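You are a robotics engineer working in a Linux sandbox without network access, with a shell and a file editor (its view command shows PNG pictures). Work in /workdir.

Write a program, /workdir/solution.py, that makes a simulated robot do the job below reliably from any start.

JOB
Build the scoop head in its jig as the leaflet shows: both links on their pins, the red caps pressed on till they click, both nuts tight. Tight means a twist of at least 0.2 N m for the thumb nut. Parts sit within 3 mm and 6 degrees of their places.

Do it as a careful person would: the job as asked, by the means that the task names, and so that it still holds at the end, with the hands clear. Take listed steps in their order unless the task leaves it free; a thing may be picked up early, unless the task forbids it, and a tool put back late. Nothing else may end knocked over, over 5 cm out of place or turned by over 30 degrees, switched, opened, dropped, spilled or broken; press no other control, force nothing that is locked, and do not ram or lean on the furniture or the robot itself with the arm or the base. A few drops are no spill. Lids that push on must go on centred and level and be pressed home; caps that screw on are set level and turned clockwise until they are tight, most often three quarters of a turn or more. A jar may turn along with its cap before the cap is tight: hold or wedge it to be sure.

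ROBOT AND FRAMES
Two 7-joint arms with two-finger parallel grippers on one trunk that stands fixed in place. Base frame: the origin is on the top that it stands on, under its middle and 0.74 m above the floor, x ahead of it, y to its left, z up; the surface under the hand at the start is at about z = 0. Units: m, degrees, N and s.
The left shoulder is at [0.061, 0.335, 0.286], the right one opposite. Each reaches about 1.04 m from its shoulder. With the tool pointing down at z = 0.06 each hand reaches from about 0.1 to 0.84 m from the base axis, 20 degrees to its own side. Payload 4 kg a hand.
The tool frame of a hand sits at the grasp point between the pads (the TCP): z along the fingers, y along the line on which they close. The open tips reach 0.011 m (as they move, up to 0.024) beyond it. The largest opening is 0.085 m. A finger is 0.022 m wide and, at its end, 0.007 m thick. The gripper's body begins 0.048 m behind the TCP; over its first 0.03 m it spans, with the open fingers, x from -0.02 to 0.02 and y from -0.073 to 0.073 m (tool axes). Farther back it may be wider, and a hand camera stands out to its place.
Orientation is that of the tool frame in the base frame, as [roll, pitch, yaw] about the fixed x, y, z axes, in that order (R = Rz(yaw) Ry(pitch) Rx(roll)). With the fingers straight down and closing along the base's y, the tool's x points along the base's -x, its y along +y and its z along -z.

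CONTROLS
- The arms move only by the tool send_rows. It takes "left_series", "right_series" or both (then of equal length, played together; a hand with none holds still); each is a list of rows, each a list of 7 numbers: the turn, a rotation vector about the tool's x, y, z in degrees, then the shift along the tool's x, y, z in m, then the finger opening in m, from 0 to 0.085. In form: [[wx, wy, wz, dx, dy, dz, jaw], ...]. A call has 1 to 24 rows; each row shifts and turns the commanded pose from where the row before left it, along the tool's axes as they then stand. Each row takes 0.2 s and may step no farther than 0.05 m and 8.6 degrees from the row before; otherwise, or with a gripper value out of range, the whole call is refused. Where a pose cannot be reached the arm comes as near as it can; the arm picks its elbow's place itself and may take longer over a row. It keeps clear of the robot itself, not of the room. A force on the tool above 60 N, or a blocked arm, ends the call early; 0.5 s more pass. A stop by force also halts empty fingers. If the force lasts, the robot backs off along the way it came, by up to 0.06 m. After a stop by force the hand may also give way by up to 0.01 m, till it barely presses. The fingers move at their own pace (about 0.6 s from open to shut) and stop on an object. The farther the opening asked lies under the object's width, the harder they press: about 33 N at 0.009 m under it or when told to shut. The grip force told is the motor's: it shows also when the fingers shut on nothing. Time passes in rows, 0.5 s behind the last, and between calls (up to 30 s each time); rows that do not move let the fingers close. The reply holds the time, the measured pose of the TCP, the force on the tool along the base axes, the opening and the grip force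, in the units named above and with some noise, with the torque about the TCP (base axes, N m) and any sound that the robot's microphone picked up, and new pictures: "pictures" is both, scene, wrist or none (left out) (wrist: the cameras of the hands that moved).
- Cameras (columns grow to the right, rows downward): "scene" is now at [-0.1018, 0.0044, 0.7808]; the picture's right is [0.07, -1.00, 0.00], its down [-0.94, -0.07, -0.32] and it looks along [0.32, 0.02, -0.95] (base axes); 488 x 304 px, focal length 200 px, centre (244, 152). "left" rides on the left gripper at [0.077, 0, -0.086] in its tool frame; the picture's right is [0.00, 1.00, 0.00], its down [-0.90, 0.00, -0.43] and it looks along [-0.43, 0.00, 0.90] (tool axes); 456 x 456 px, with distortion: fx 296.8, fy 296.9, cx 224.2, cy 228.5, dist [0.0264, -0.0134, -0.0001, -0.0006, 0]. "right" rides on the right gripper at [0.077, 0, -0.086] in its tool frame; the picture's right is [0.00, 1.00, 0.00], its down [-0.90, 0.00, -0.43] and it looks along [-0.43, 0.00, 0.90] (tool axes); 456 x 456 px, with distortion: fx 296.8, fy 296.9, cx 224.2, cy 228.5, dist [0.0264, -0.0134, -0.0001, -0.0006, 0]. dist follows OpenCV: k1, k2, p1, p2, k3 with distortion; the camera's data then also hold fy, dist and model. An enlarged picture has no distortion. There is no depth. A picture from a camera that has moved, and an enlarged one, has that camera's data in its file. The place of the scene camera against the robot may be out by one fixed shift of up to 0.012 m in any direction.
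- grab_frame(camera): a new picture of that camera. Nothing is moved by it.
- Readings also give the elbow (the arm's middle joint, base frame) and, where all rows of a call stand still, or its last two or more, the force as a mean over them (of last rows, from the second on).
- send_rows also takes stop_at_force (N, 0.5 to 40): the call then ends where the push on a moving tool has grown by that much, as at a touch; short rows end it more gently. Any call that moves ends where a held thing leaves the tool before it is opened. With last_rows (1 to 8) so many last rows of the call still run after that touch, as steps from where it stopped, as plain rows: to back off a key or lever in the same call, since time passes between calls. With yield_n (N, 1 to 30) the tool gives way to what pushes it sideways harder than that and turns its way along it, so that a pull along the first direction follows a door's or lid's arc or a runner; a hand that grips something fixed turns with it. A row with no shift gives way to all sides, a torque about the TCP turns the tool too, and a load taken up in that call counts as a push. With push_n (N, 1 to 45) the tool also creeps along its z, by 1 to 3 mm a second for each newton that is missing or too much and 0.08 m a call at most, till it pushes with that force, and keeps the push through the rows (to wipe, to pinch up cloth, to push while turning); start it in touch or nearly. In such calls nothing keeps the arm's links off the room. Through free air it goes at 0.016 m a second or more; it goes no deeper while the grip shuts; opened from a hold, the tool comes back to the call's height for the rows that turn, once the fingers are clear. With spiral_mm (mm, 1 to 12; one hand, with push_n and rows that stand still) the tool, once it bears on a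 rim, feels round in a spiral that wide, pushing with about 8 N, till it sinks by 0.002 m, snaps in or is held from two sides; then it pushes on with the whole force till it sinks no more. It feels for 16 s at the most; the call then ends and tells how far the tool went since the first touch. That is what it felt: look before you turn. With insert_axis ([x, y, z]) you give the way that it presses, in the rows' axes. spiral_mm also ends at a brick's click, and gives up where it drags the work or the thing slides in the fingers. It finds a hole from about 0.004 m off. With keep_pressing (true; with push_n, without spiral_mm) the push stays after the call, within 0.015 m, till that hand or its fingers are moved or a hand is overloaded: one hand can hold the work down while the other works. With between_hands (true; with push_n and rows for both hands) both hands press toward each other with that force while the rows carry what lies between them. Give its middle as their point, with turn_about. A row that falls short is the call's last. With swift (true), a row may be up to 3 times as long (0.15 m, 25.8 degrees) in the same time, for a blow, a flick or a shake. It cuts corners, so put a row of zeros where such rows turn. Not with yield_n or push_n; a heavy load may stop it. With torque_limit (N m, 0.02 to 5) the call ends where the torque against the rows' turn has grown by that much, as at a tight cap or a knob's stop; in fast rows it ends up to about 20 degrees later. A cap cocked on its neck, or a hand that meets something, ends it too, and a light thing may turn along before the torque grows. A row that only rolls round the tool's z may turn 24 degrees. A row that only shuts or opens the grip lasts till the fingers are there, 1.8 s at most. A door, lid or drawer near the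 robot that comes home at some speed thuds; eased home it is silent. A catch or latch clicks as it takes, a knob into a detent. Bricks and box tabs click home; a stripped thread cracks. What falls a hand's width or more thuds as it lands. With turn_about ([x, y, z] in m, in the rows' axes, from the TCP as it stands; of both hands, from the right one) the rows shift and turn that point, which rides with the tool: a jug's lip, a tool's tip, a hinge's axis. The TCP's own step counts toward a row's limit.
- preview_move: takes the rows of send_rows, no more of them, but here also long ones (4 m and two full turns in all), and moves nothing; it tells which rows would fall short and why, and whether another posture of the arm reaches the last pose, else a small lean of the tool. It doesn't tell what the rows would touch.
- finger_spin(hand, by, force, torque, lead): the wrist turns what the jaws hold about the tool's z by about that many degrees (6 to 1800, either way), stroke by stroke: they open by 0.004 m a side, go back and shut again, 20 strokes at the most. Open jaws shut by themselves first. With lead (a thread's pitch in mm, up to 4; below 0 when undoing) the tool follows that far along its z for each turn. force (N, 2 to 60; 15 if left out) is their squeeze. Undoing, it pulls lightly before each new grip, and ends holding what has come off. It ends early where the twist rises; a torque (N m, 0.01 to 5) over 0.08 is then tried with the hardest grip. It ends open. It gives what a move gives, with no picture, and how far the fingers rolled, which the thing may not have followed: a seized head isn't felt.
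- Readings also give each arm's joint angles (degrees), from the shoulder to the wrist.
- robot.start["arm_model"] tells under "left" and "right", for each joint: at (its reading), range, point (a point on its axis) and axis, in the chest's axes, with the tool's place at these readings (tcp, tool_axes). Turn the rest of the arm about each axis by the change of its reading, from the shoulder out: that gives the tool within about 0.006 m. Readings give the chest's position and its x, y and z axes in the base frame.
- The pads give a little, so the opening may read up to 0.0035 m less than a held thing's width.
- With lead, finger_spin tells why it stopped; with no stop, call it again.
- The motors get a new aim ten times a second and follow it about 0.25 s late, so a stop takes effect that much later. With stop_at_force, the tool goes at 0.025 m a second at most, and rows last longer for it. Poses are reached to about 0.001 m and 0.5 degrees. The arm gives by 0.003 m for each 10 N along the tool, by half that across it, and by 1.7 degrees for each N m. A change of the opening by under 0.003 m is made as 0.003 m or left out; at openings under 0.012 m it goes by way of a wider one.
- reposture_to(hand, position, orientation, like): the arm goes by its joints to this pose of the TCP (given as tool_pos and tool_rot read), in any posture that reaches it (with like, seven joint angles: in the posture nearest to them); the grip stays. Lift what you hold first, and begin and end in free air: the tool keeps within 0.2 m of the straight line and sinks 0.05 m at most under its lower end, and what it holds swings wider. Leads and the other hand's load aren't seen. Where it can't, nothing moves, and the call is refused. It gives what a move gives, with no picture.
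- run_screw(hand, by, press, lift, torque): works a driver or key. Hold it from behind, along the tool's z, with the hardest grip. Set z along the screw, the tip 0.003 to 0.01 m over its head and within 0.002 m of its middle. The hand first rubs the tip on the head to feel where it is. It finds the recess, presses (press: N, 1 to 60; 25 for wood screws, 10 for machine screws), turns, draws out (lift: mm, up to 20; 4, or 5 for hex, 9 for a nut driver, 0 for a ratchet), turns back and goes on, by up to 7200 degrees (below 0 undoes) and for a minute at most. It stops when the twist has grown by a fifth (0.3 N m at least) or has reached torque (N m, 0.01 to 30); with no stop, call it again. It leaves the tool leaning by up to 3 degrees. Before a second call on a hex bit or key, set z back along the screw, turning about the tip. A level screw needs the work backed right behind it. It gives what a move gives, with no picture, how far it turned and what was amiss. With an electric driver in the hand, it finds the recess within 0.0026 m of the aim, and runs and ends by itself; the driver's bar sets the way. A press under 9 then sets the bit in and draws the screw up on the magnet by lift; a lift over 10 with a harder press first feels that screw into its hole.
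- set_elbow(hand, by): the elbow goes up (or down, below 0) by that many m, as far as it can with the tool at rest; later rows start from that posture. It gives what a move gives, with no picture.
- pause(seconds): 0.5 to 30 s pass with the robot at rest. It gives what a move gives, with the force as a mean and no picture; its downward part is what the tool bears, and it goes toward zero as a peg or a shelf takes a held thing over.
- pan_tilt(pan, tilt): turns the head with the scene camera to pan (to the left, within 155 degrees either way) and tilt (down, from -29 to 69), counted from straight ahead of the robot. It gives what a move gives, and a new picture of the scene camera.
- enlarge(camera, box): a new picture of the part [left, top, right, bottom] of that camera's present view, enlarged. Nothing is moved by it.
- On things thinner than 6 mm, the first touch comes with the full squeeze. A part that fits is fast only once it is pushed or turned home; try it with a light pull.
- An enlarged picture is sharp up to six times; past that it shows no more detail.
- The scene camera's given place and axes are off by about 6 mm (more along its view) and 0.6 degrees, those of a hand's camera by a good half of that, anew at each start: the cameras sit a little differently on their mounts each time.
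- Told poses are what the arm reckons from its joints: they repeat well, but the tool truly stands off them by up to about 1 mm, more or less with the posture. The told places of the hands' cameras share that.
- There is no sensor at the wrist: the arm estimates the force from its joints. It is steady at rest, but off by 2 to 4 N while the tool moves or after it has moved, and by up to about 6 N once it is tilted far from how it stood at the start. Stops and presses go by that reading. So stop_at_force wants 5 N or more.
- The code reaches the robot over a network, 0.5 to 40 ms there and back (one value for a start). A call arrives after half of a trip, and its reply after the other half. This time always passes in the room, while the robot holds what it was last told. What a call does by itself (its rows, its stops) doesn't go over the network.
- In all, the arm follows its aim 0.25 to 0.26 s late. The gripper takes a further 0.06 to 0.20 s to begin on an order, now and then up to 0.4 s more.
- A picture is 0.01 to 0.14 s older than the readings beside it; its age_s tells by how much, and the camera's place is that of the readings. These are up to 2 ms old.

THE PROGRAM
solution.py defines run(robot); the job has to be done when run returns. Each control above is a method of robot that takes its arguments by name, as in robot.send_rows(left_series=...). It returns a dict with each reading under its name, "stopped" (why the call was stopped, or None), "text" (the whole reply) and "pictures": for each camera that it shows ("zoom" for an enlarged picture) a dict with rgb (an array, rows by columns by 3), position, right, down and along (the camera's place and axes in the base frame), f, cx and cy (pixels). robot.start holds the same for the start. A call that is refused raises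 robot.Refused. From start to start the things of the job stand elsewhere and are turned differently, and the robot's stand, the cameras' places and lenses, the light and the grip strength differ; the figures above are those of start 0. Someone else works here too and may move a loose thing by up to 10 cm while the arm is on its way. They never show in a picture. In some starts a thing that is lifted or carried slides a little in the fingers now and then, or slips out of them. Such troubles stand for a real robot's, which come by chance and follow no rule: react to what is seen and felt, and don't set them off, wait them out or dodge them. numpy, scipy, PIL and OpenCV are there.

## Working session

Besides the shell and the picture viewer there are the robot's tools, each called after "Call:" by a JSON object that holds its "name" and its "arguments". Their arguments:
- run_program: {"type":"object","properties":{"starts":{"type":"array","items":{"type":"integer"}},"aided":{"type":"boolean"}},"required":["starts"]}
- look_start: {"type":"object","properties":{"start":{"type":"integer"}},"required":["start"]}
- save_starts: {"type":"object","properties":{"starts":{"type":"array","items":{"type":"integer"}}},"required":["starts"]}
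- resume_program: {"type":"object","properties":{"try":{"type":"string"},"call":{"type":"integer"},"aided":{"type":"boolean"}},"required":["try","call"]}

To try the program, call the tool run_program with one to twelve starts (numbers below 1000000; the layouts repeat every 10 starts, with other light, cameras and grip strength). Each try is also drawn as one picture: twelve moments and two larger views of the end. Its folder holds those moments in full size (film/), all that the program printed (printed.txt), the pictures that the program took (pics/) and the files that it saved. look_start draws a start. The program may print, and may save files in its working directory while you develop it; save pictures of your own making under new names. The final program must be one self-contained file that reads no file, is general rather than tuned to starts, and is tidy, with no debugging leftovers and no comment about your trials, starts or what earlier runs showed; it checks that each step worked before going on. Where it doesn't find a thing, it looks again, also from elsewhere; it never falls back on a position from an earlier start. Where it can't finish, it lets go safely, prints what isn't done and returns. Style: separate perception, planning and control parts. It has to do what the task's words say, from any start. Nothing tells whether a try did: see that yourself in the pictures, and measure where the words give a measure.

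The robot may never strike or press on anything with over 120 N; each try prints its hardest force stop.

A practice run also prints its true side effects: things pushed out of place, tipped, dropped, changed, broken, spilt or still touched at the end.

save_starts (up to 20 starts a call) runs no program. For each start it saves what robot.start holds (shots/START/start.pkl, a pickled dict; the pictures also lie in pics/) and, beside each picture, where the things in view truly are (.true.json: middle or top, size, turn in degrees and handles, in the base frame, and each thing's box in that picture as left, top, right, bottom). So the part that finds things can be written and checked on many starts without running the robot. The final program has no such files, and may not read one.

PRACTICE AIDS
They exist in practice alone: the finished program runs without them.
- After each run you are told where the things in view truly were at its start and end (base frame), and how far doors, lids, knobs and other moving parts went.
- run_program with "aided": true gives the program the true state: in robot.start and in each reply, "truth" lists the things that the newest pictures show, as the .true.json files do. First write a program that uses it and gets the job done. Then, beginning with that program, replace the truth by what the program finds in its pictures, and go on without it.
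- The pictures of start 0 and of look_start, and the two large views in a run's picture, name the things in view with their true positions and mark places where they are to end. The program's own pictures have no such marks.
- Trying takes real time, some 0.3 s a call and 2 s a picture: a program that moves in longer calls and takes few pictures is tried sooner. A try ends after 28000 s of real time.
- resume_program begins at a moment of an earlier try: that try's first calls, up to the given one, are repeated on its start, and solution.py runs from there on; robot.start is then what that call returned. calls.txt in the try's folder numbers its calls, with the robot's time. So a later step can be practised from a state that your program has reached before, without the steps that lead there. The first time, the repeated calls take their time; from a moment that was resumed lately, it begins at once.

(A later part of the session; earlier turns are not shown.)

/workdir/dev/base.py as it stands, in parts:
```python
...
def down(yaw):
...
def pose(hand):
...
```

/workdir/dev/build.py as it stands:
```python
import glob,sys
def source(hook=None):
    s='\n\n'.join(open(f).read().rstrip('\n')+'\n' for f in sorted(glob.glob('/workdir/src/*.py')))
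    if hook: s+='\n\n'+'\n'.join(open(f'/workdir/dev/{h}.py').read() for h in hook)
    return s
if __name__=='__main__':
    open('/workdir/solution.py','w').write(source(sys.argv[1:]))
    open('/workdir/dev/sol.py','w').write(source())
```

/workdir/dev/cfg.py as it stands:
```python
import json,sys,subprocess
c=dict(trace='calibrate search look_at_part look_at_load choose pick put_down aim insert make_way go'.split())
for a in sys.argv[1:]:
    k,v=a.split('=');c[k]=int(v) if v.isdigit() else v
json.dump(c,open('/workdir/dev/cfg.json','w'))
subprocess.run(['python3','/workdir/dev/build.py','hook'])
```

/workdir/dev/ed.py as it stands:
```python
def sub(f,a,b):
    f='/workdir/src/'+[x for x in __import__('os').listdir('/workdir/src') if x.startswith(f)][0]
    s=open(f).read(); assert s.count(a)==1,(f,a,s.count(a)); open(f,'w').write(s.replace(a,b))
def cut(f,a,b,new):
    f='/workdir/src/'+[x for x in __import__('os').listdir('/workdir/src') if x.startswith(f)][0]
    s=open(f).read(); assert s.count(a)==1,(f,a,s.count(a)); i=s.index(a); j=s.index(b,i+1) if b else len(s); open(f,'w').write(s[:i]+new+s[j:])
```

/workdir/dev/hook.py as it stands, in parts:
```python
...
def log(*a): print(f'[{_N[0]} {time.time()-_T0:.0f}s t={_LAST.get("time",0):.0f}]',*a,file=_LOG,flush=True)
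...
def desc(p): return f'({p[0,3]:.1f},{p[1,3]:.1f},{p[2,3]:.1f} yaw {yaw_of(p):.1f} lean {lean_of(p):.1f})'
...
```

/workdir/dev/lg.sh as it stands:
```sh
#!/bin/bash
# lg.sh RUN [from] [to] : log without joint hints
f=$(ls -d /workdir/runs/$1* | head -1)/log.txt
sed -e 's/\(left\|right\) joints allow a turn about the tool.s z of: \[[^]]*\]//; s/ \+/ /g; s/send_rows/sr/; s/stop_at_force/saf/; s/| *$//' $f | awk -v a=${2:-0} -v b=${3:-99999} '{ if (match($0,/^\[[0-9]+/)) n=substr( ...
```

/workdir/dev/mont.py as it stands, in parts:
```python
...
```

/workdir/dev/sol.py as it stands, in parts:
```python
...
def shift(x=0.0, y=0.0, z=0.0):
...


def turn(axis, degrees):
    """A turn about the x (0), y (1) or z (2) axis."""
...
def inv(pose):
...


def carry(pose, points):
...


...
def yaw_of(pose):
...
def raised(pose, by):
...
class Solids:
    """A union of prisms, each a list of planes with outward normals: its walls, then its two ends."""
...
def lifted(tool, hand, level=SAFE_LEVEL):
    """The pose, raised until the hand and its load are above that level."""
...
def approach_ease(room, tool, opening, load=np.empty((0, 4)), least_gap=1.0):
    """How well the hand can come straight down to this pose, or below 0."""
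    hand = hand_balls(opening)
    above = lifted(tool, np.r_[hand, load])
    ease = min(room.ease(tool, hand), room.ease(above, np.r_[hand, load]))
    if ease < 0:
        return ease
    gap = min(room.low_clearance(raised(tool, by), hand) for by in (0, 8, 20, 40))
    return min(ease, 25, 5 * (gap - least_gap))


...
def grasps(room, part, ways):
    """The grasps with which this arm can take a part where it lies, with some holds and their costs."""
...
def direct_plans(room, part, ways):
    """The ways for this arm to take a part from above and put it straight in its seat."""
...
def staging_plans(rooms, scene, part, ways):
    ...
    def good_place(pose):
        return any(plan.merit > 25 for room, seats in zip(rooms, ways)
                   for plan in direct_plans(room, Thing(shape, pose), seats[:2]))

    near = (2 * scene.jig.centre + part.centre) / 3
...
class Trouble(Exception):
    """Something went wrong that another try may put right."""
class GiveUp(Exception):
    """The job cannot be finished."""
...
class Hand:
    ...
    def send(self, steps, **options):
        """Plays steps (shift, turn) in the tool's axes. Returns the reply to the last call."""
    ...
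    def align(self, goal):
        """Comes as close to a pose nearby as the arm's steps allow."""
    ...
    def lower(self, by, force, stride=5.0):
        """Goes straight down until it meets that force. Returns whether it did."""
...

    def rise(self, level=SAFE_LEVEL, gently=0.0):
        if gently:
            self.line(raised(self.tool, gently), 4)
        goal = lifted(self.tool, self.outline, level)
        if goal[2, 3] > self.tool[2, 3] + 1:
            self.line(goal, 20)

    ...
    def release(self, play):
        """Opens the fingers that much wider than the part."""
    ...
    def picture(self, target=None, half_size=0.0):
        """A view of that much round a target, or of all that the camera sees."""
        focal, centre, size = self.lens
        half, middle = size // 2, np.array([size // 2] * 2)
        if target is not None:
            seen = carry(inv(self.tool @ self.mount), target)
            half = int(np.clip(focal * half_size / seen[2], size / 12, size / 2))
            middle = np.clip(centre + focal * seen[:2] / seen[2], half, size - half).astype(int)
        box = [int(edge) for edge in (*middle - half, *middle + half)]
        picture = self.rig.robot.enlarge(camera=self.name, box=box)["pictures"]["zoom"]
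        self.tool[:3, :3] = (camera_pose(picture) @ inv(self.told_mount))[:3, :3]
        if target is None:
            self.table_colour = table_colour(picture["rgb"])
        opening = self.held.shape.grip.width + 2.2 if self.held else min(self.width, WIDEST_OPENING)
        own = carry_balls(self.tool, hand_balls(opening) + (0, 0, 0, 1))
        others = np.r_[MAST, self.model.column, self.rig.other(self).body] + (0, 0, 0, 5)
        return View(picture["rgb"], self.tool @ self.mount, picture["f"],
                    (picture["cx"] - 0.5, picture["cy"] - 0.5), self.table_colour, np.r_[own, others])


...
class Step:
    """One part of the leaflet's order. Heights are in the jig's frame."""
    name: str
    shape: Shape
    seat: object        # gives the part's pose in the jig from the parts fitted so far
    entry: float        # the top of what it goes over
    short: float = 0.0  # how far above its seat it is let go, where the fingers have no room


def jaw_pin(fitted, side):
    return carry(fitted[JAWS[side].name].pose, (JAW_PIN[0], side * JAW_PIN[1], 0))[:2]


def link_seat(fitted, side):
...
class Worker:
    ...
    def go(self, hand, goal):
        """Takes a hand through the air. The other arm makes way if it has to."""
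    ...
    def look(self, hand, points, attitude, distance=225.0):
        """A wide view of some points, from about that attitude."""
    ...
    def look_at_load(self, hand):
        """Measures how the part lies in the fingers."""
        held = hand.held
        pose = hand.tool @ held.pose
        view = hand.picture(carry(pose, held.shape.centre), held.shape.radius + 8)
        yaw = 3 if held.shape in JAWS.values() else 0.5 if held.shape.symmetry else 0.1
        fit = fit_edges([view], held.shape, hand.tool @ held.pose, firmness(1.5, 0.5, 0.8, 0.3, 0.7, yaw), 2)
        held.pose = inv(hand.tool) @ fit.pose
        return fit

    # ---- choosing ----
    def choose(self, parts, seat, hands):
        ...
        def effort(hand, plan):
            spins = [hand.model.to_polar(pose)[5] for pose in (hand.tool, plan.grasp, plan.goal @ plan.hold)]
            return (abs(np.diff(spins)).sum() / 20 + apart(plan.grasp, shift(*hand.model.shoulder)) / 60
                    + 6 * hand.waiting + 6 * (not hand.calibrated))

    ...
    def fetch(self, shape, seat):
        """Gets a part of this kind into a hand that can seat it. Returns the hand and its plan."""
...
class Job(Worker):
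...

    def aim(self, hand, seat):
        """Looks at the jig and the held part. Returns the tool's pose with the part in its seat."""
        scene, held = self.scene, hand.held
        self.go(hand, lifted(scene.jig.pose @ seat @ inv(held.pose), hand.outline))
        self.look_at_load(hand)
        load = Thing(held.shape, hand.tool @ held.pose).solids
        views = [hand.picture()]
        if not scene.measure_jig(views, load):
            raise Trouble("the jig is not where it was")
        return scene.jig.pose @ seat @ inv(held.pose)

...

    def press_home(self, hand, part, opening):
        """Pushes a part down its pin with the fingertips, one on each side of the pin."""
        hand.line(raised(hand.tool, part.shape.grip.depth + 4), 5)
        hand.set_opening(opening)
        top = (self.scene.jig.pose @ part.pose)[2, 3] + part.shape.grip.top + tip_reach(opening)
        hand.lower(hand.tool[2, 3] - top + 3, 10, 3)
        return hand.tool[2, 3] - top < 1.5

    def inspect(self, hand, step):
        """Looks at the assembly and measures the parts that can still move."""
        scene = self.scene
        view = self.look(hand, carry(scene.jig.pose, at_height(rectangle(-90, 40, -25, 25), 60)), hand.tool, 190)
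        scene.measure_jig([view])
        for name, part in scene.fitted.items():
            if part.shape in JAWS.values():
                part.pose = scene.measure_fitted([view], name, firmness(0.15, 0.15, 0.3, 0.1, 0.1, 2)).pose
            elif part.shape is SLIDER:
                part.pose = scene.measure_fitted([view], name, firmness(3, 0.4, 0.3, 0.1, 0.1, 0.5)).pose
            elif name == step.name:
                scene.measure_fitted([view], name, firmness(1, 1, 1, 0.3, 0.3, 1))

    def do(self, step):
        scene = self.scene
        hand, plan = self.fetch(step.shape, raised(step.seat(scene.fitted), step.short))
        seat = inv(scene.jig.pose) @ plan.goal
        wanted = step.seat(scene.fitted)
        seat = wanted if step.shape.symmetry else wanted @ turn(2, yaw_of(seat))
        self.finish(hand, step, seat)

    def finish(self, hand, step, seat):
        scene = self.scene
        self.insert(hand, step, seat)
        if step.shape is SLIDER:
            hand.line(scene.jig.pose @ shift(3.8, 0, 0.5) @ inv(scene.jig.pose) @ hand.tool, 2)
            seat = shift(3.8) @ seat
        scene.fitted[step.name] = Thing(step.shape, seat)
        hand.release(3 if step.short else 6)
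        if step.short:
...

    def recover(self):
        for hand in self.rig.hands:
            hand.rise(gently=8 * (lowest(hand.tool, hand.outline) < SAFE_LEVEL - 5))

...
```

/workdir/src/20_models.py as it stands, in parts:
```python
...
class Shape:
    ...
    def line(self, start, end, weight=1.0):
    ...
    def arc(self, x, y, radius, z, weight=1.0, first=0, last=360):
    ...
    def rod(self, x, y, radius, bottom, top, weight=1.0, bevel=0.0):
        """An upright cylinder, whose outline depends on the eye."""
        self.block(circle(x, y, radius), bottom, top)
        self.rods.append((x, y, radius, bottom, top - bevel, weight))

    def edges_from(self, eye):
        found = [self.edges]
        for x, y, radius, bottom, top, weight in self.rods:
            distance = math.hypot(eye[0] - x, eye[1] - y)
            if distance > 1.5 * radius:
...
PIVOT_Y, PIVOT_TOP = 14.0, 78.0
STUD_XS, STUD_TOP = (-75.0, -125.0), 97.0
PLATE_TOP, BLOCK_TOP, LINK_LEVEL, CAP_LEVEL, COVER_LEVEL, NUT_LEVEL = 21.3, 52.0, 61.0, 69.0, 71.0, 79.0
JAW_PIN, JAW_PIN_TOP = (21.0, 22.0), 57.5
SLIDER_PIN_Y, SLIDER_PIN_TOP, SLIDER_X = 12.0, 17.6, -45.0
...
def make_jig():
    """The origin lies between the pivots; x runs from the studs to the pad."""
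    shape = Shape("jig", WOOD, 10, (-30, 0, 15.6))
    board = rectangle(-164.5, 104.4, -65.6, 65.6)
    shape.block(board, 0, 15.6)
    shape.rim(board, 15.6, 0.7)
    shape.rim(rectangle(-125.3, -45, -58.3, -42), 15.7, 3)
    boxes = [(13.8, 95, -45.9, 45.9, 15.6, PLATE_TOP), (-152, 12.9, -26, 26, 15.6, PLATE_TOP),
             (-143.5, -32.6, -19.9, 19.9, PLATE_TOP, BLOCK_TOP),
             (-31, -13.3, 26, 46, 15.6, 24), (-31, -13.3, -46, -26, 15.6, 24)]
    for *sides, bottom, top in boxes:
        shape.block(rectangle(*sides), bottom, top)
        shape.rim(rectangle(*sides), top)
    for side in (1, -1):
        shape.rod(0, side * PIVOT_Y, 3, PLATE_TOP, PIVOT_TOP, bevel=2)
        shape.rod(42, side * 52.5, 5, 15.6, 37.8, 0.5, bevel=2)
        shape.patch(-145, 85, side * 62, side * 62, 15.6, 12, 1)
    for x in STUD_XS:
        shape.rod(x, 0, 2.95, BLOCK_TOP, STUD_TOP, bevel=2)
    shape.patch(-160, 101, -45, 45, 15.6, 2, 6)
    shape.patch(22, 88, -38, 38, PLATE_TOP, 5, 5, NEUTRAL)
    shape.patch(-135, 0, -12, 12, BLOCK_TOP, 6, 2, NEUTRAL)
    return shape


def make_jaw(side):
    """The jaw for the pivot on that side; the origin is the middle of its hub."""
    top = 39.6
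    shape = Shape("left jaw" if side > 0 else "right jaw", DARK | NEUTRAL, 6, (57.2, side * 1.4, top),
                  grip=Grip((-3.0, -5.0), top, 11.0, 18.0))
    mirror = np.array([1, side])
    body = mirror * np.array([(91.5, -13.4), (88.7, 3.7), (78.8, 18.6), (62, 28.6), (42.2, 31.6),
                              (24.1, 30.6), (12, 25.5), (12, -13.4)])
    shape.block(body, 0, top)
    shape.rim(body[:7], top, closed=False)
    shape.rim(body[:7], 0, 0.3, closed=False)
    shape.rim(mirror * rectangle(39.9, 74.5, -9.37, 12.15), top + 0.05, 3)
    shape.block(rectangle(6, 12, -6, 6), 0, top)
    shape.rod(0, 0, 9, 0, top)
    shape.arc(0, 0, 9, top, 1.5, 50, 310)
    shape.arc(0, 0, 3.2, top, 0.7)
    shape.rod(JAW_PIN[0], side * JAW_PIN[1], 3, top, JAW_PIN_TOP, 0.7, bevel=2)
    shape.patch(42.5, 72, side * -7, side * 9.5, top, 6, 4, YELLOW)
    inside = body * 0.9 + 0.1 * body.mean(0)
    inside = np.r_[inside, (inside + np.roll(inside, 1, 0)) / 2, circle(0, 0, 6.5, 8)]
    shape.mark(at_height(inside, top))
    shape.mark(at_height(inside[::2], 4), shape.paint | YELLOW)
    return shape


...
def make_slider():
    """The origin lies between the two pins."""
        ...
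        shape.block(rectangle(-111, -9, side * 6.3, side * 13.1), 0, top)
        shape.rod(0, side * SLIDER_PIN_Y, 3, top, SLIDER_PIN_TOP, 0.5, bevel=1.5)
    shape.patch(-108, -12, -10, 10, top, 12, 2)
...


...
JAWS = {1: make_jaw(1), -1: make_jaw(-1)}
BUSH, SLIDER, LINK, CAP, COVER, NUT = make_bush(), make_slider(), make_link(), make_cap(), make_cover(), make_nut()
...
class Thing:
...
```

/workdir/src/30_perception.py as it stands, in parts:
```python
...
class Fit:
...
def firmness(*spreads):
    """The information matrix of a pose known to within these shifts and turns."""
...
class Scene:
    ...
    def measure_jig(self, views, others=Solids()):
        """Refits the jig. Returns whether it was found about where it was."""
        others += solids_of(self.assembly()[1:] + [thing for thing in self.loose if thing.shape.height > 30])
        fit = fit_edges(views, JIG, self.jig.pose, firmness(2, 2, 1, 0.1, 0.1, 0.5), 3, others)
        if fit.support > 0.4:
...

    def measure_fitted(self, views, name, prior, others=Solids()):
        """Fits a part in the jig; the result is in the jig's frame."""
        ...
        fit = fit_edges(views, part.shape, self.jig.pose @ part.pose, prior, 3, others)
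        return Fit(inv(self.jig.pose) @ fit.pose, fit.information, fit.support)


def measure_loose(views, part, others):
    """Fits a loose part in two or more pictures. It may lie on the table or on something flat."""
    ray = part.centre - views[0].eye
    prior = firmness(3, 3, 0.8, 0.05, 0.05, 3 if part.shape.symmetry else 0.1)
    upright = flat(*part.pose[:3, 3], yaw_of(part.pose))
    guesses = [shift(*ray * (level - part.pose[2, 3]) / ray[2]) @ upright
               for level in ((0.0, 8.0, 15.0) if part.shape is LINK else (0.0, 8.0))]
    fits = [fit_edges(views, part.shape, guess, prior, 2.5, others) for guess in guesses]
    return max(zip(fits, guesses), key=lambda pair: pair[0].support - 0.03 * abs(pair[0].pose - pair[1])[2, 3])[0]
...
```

```bash
cd /workdir; cat > dev/x1.py <<'E'
Z=np.zeros(6)
goal=job.aim(hand,seat); log('goal',desc(goal))
J=job.scene.jig.pose
def rel(): 
    p=inv(J)@hand.tool@hand.held.pose; return desc(p)
def start(dy):
    g=J@shift(0,dy,0)@inv(J)@goal
    hand.line(raised(hand.tool,max(0,goal[2,3]+23-hand.tool[2,3])),5)
    hand.align(raised(g,22)); log('  start',dy,rel())
    hand.lower(25,8,3); log('  touch',rel())
hand.align(raised(goal,48))
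for dy in (0,-1.5):
    start(dy)
    hand.send([Z]*2,push_n=10,spiral_mm=3); log('  spiral',rel())
for dy in (0,-1.5,1.5):
    start(dy)
    for k in (1.2,-2.4,3.6,-4.8):
        d=hand.tool[:3,:3].T@J[:3,1]*k
        hand.send([np.r_[d/2,0,0,0]]*2,push_n=6); log('  sweep',k,rel())
        if hand.tool[2,3]<goal[2,3]+17: break
E
python3 dev/cfg.py resume=/workdir/runs/016_start0/st/0189_held_slider.pkl exec=/workdir/dev/x1.py
```

```text
(no output)
```

Call:
{"name": "resume_program", "arguments": {"try": "016_start0", "call": 189}}

```text
start 0: the program ran to its end; ended at 334 s after 38 calls; force stops 0; side effects: sh slider is still touched; picture: runs/017_start0/film.png
truly, at the start (base frame, m): scoop jaw middle [0.278, 0.311, 0.029], turned -98.0 degrees; scoop jaw middle [0.003, -0.108, 0.029], turned -117.0 degrees; link middle [0.212, -0.262, 0.019], turned -94.0 degrees; slider middle [0.367, 0.056, 0.009], turned -160.0 degrees; cover plate middle [0.258, -0.123, 0.004], turned -117.0 degrees; pin cap middle [0.336, 0.169, 0.007], turned -156.0 degrees; thumb nut middle [0.394, 0.396, 0.009], turned -18.0 degrees; pin cap middle [0.236, -0.092, 0.015], turned 13.0 degrees; thumb nut middle [0.413, -0.381, 0.009], turned -111.0 degrees; scoop leaflet middle [0.559, 0.092, 0.133], turned -94.0 degrees; parts board middle [0.181, 0.483, 0.009], turned -70.0 degrees; insulating tape middle [0.622, 0.545, 0.01], turned -90.0 degrees
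truly, at the end (base frame, m): scoop jaw middle [0.203, 0.033, 0.051], turned -1.0 degrees; bush middle [0.227, 0.15, 0.062], turned 54.0 degrees; scoop jaw middle [0.251, 0.033, 0.051], turned 1.0 degrees; bush middle [0.227, 0.2, 0.062], turned -54.0 degrees; link middle [0.212, -0.261, 0.019], turned -94.0 degrees; slider middle [0.228, 0.176, 0.08], turned 0.0 degrees; cover plate middle [0.258, -0.123, 0.004], turned -117.0 degrees; pin cap middle [0.336, 0.169, 0.007], turned -156.0 degrees; thumb nut middle [0.394, 0.396, 0.009], turned -18.0 degrees; pin cap middle [0.236, -0.092, 0.015], turned 13.0 degrees; parts board middle [0.181, 0.483, 0.009], turned -70.0 degrees; scoop leaflet middle [0.559, 0.092, 0.133], turned -94.0 degrees
calls 227 real 322 sim 334.4
```

```bash
cd /workdir; W=300 dev/lg.sh 017 194 | sed 's/stopped in row \([0-9]*\) (right hand): the force on.*/STOP\1/' | grep -v 'sr . [0-9]* \[.*F \[[^]]*\] *$'; cat runs/017_start0/calls.txt | head -3; python3 dev/mont.py runs/017_start0/ov/*slider.png runs/016_start0/ov/0184_slider.png -c 2 -s 700 -o pics/a.png
```

```text
[194 239s t=278] fit slider [194] (227.4,123.2,112.4 yaw -90.7 lean 0.4) d [ 0.18 -0.63 0.16 -0. 0.3 -0.08] sup 0.69
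[195 240s t=278] fit jig [195] (227.0,75.2,-0.9 yaw -89.9 lean 0.0) d [-0.41 -0.45 -0.94 -0.02 -0.02 0.4 ] sup 0.86
[195 240s t=278] goal (227.4,174.1,76.9 yaw 90.2 lean 179.8)
[201 246s t=284] start 0 (-48.6,0.1,73.6 yaw -0.1 lean 0.3)
[202 248s t=285] . sr r 9 {'saf': 8} [227.5 174.6 97.4] [-179.8 0.4 90.1] w 25.9 F [ 0.5 -0.9 1.9] | STOP4
[202 248s t=285] touch (-49.4,-0.0,72.7 yaw -0.1 lean 0.3)
[203 256s t=290] . sr r 2 {'push_n': 10, 'spiral_mm': 3} [225.1 174.7 78.2] [179.4 0.1 90.3] w 25.9 F [ 0.6 -0.2 1. ] | the right tool went since the first touch: [-0.0023, -0.0001, -0.0189] stopped in row 2 (right hand): it sank and bears again, or is held from two sides; the commanded pose is now 
[203 256s t=290] spiral (-49.6,-1.9,53.2 yaw 0.1 lean 0.6)
[205 260s t=292] start -1.5 (-48.7,-0.7,74.2 yaw 0.1 lean 0.1)
[206 261s t=294] . sr r 9 {'saf': 8} [226.7 173.9 96.5] [179.9 0.1 90.3] w 25.9 F [0.5 0.8 0.1] | STOP4
[206 261s t=294] touch (-48.8,-0.5,71.5 yaw 0.1 lean 0.1)
[207 290s t=312] . sr r 2 {'push_n': 10, 'spiral_mm': 3} [225.4 171.7 77.9] [179.5 0. 90.6] w 25.9 F [11.1 3.8 5.5] | the right tool went since the first touch: [-0.0004, -0.0023, -0.0002]
[207 290s t=312] spiral (-46.7,-1.4,52.8 yaw 0.4 lean 0.6)
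[212 298s t=316] start 0 (-49.5,-1.1,73.4 yaw 0.3 lean 0.4)
[213 301s t=319] . sr r 9 {'saf': 8} [226.7 175. 78. ] [-179.7 0.1 90.5] w 25.9 F [-0.4 0.5 1.9] | STOP9
[213 301s t=319] touch (-49.9,-0.5,53.0 yaw 0.3 lean 0.3)
[214 303s t=320] . sr r 2 {'push_n': 6} [227.5 175.5 77.9] [-179.7 0.1 90.5] w 25.9 F [-0.3 -0.5 4.7] 
[214 303s t=320] sweep 1.2 (-50.4,0.3,52.9 yaw 0.3 lean 0.3)
[217 307s t=323] start -1.5 (-49.3,-1.1,74.0 yaw -0.2 lean 0.2)
[218 310s t=325] . sr r 9 {'saf': 8} [226.3 174.7 78.1] [179.8 0.1 90. ] w 25.9 F [-0.7 0.4 0.6] | STOP9
[218 310s t=325] touch (-49.6,-1.1,53.1 yaw -0.2 lean 0.2)
[219 311s t=326] . sr r 2 {'push_n': 6} [226.4 174.8 78. ] [179.8 0.1 90. ] w 25.9 F [-2.3 0.2 5.3] 
[219 311s t=326] sweep 1.2 (-49.7,-1.0,53.0 yaw -0.2 lean 0.2)
[222 315s t=329] start 1.5 (-49.4,1.1,73.5 yaw -0.2 lean 0.2)
[223 317s t=331] . sr r 9 {'saf': 8} [228.4 174.7 97. ] [179.9 0.1 90. ] w 25.9 F [ 0.1 -0.9 1.6] | STOP4
[223 317s t=331] touch (-49.6,0.9,72.0 yaw -0.2 lean 0.1)
[224 319s t=332] . sr r 2 {'push_n': 6} [229.2 174.7 96.9] [179.9 0.1 89.9] w 25.9 F [-1.2 1.8 5. ] 
[224 319s t=332] sweep 1.2 (-49.6,1.6,71.9 yaw -0.3 lean 0.1)
[225 320s t=332] . sr r 2 {'push_n': 6} [228.3 174.7 96.7] [179.8 0. 89.9] w 25.9 F [1.2 1.2 4. ] 
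[225 320s t=332] sweep -2.4 (-49.7,0.8,71.6 yaw -0.3 lean 0.3)
[226 321s t=333] . sr r 2 {'push_n': 6} [229.9 174.9 96.9] [-180. 0.1 90. ] w 25.9 F [-1.6 0.4 5.4] 
[226 321s t=333] sweep 3.6 (-49.8,2.4,71.9 yaw -0.2 lean 0.1)
[227 322s t=334] . sr r 2 {'push_n': 6} [227.3 175. 97. ] [179.7 0. 90. ] w 25.9 F [0.2 0.9 5.1] 
[227 322s t=334] sweep -4.8 (-50.0,-0.1,71.9 yaw -0.2 lean 0.4)
1 0.1 s enlarge
2 0.1 s enlarge
3 0.1 s enlarge
```

View /workdir/pics/a.png

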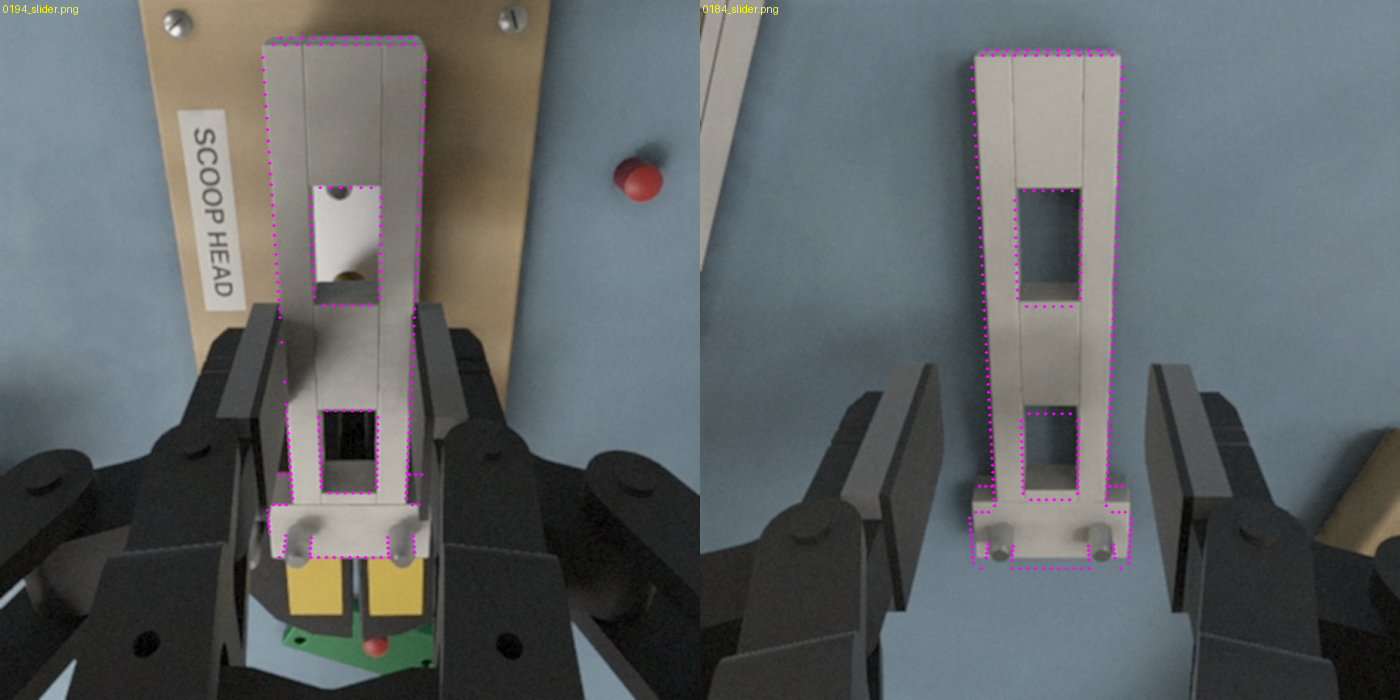

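```bash
cd /workdir/dev; python3 - <<'E'
from ed import *
sub('20','''        self.rods.append((x, y, radius, bottom, top - bevel, weight))
''','''        self.rods.append((x, y, radius, bottom, top - bevel, weight))

    def pin(self, x, y, bottom, top):
        self.rod(x, y, 2.97, bottom, top, 0.7, bevel=2)
        self.arc(x, y, 2, top)
''')
sub('20','shape.rod(0, side * PIVOT_Y, 3, PLATE_TOP, PIVOT_TOP, bevel=2)','shape.pin(0, side * PIVOT_Y, PLATE_TOP, PIVOT_TOP)')
sub('20','shape.rod(x, 0, 2.95, BLOCK_TOP, STUD_TOP, bevel=2)','shape.pin(x, 0, BLOCK_TOP, STUD_TOP)')
sub('20','shape.rod(JAW_PIN[0], side * JAW_PIN[1], 3, top, JAW_PIN_TOP, 0.7, bevel=2)','shape.pin(JAW_PIN[0], side * JAW_PIN[1], top, JAW_PIN_TOP)')
sub('20','shape.rod(0, side * SLIDER_PIN_Y, 3, top, SLIDER_PIN_TOP, 0.5, bevel=1.5)','shape.pin(0, side * SLIDER_PIN_Y, top, SLIDER_PIN_TOP)')
sub('30','firmness(2, 2, 1, 0.1, 0.1, 0.5), 3, others)','firmness(1.5, 1.5, 0.35, 0.05, 0.05, 0.3), 2.5, others)')
sub('30','''        return Fit(inv(self.jig.pose) @ fit.pose, fit.information, fit.support)
''','''        return Fit(inv(self.jig.pose) @ fit.pose, fit.information, fit.support)

    def measure_linkage(self, views, others=Solids()):
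        """Refits the parts that can still move in the jig: the jaws turn and the slider slides."""
        for name, part in self.fitted.items():
            if part.shape is SLIDER or part.shape in JAWS.values():
                slide, play, swing = (2, 0.3, 0.3) if part.shape is SLIDER else (0.1, 0.1, 1.5)
                fit = self.measure_fitted(views, name, firmness(slide, play, 0.1, 0.03, 0.03, swing), others)
                if fit.support > 0.5:
                    part.pose = fit.pose
''')
sub('50','return min(ease, 25, 5 * (gap - least_gap))','return min(ease, 15, 5 * (gap - least_gap))')
sub('50','''        return any(plan.merit > 25 for room, seats in zip(rooms, ways)
                   for plan in direct_plans(room, Thing(shape, pose), seats[:2]))
''','''        return any(plan.merit > 18 for room, seats in zip(rooms, ways)
                   for plan in grasps(room, Thing(shape, pose), [(hold, 0) for hold, _, _ in seats[:2]]))
''')
sub('60','self.held.shape.grip.width + 2.2 if self.held','self.held.shape.grip.width + 0.5 if self.held')
sub('60','''    def rise(self,''','''    def feel(self, way, force):
        """Slides along a short way, given in the base frame, while pushing lightly down."""
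        step = np.r_[way @ self.tool[:3, :3] / 2, 0, 0, 0]
        return self.send([step, step], push_n=force)

    def rise(self,''')
sub('70','''                    + 6 * hand.waiting + 6 * (not hand.calibrated))''','''                    + 8 * hand.waiting + 8 * (not hand.calibrated))''')
sub('70','''held.shape.radius + 8)
        yaw''','''held.shape.radius + 14)
        yaw''')
sub('70','''        held.pose = inv(hand.tool) @ fit.pose
        return fit
''','''        held.pose = inv(hand.tool) @ fit.pose
        return view
''')
cut('70','    def aim(self, hand, seat):','    def press_home(','''    def seat_for(self, step, spin):
        """The part's pose in the jig's frame; a round part may be turned as is handy."""
        return step.seat(self.scene.fitted) @ turn(2, 0 if step.shape.symmetry else spin)

    def aim(self, hand, step, spin):
        """Looks at the jig and the held part. Returns the tool's pose with the part in its seat."""
        scene, held = self.scene, hand.held
        aside = shift(y=14 * np.sign(step.seat(scene.fitted)[1, 3]) * (step.shape is LINK))
        self.go(hand, lifted(scene.jig.pose @ self.seat_for(step, spin) @ aside @ inv(held.pose), hand.outline))
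        views = [hand.picture(), self.look_at_load(hand)]
        load = Thing(held.shape, hand.tool @ held.pose).solids
        if not scene.measure_jig(views, load):
            raise Trouble("the jig is not where it was")
        if step.shape in (LINK, CAP):
            scene.measure_linkage(views, load)
        return scene.jig.pose @ self.seat_for(step, spin) @ inv(held.pose)

    def slide_on(self, hand, step, goal):
        """Lowers the part over its pins, feeling for them where it catches. Returns whether it is down."""
        def height():
            return hand.tool[2, 3] - goal[2, 3] - step.short

        hand.lower(height() + 3 * (not step.short), 8, 3)
        for way in np.diff(FEELING_PATH, axis=0, prepend=0):
            before = height()
            if before < step.slack:
                return True
            hand.feel(self.scene.jig.pose[:3, :2] @ way, 6)
            if step.slack < height() < before - 1.5:
                hand.lower(height() + 3 * (not step.short), 12, 3)
        return height() < step.slack

    def insert(self, hand, step, spin):
        for _ in range(3):
            goal = self.aim(hand, step, spin)
            hand.line(lifted(goal, hand.outline), 20)
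            hand.align(raised(goal, step.entry - self.seat_for(step, spin)[2, 3] + 3))
            if self.slide_on(hand, step, goal):
                return goal
            hand.rise(gently=6)
        raise GiveUp(f"the {step.name} did not go on")

''')
cut('70','    def inspect(self, hand, step):','    def recover(','''    def inspect(self, hand, step):
        """Looks at a part that has been put in."""
        scene = self.scene
        part = scene.fitted[step.name]
        view = self.look(hand, carry(scene.jig.pose @ part.pose, part.shape.marks[::5]), hand.tool, 170)
        scene.measure_jig([view])
        scene.measure_linkage([view])
        scene.measure_fitted([view], step.name, firmness(1, 1, 1, 0.3, 0.3, 1))

    def do(self, step):
        scene = self.scene
        hand, plan = self.fetch(step.shape, raised(step.seat(scene.fitted), step.short))
        self.finish(hand, step, yaw_of(inv(scene.jig.pose) @ plan.goal))

    def finish(self, hand, step, spin):
        scene = self.scene
        self.insert(hand, step, spin)
        seat = self.seat_for(step, spin)
        if step.shape is SLIDER:
            hand.line(scene.jig.pose @ shift(3.8, 0, 0.5) @ inv(scene.jig.pose) @ hand.tool, 2)
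            seat = shift(3.8) @ seat
        scene.fitted[step.name] = Thing(step.shape, seat)
        hand.release(3 if step.short else 6)
        if step.short:
            self.press_home(hand, scene.fitted[step.name], 9)
        hand.rise(gently=16)
        self.inspect(hand, step)

''')
sub('70','''fingers have no room
''','''fingers have no room
    slack: float = 2.0  # how near its seat it has to come to count as over its pins


FEELING_PATH = [(0, 1.2), (0, 0), (0, -1.3), (1.2, -0.6), (1.2, 0.6), (0, 1.8), (-1.2, 0.9), (-1.2, -0.9),
                (0, -2.3), (2.2, -1), (2.2, 1), (0, 2.7), (-2.2, 1), (-2.2, -1)]
''')
E
sed -i "s/put_down aim insert/put_down aim slide_on insert/" cfg.py
cd ..; python3 dev/cfg.py "hold=left cap" resume=/workdir/runs/016_start0/st/0189_held_slider.pkl
```

```text
(no output)
```

Call:
{"name": "resume_program", "arguments": {"try": "016_start0", "call": 189}}

```text
start 0: the program ran to its end; ended at 424 s after 107 calls; force stops 0; side effects: sh cap0 is still touched; picture: runs/018_start0/film.png
truly, at the start (base frame, m): scoop jaw middle [0.278, 0.311, 0.029], turned -98.0 degrees; scoop jaw middle [0.003, -0.108, 0.029], turned -117.0 degrees; link middle [0.212, -0.262, 0.019], turned -94.0 degrees; slider middle [0.367, 0.056, 0.009], turned -160.0 degrees; cover plate middle [0.258, -0.123, 0.004], turned -117.0 degrees; pin cap middle [0.336, 0.169, 0.007], turned -156.0 degrees; thumb nut middle [0.394, 0.396, 0.009], turned -18.0 degrees; pin cap middle [0.236, -0.092, 0.015], turned 13.0 degrees; thumb nut middle [0.413, -0.381, 0.009], turned -111.0 degrees; scoop leaflet middle [0.559, 0.092, 0.133], turned -94.0 degrees; parts board middle [0.181, 0.483, 0.009], turned -70.0 degrees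; insulating tape middle [0.622, 0.545, 0.01], turned -90.0 degrees
truly, at the end (base frame, m): scoop jaw middle [0.204, 0.033, 0.051], turned 0.0 degrees; bush middle [0.228, 0.15, 0.062], turned 32.0 degrees; link middle [0.204, 0.086, 0.066], turned 69.0 degrees; scoop jaw middle [0.251, 0.033, 0.051], turned 1.0 degrees; bush middle [0.227, 0.2, 0.062], turned -62.0 degrees; link middle [0.252, 0.087, 0.066], turned -71.0 degrees; slider middle [0.227, 0.171, 0.061], turned 2.0 degrees; cover plate middle [0.258, -0.123, 0.004], turned -117.0 degrees; pin cap middle [0.336, 0.169, 0.12], turned -156.0 degrees; thumb nut middle [0.394, 0.396, 0.009], turned -18.0 degrees; scoop leaflet middle [0.559, 0.092, 0.133], turned -94.0 degrees; parts board middle [0.181, 0.483, 0.009], turned -70.0 degrees
halt
calls 296 real 207 sim 423.9
```

```bash
cd /workdir && ls && wc -l src/*.py dev/*.py
```

```text
dev
pics
runs
shots
solution.py
src
start0
   183 src/10_geometry.py
   341 src/20_models.py
   485 src/30_perception.py
    76 src/40_kinematics.py
   290 src/50_planning.py
   207 src/60_control.py
   345 src/70_job.py
    56 dev/base.py
     8 dev/build.py
     6 dev/cfg.py
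    15 dev/colstat.py
     6 dev/ed.py
   122 dev/hook.py
    25 dev/m_jig.py
     7 dev/m_jig2.py
    37 dev/m_parts.py
    43 dev/m_parts2.py
   116 dev/meas.py
    16 dev/mont.py
    50 dev/off.py
  1939 dev/sol.py
    24 dev/t1.py
    20 dev/t_plan.py
    16 dev/t_scene.py
    16 dev/tri.py
    20 dev/x1.py
  4469 total
```

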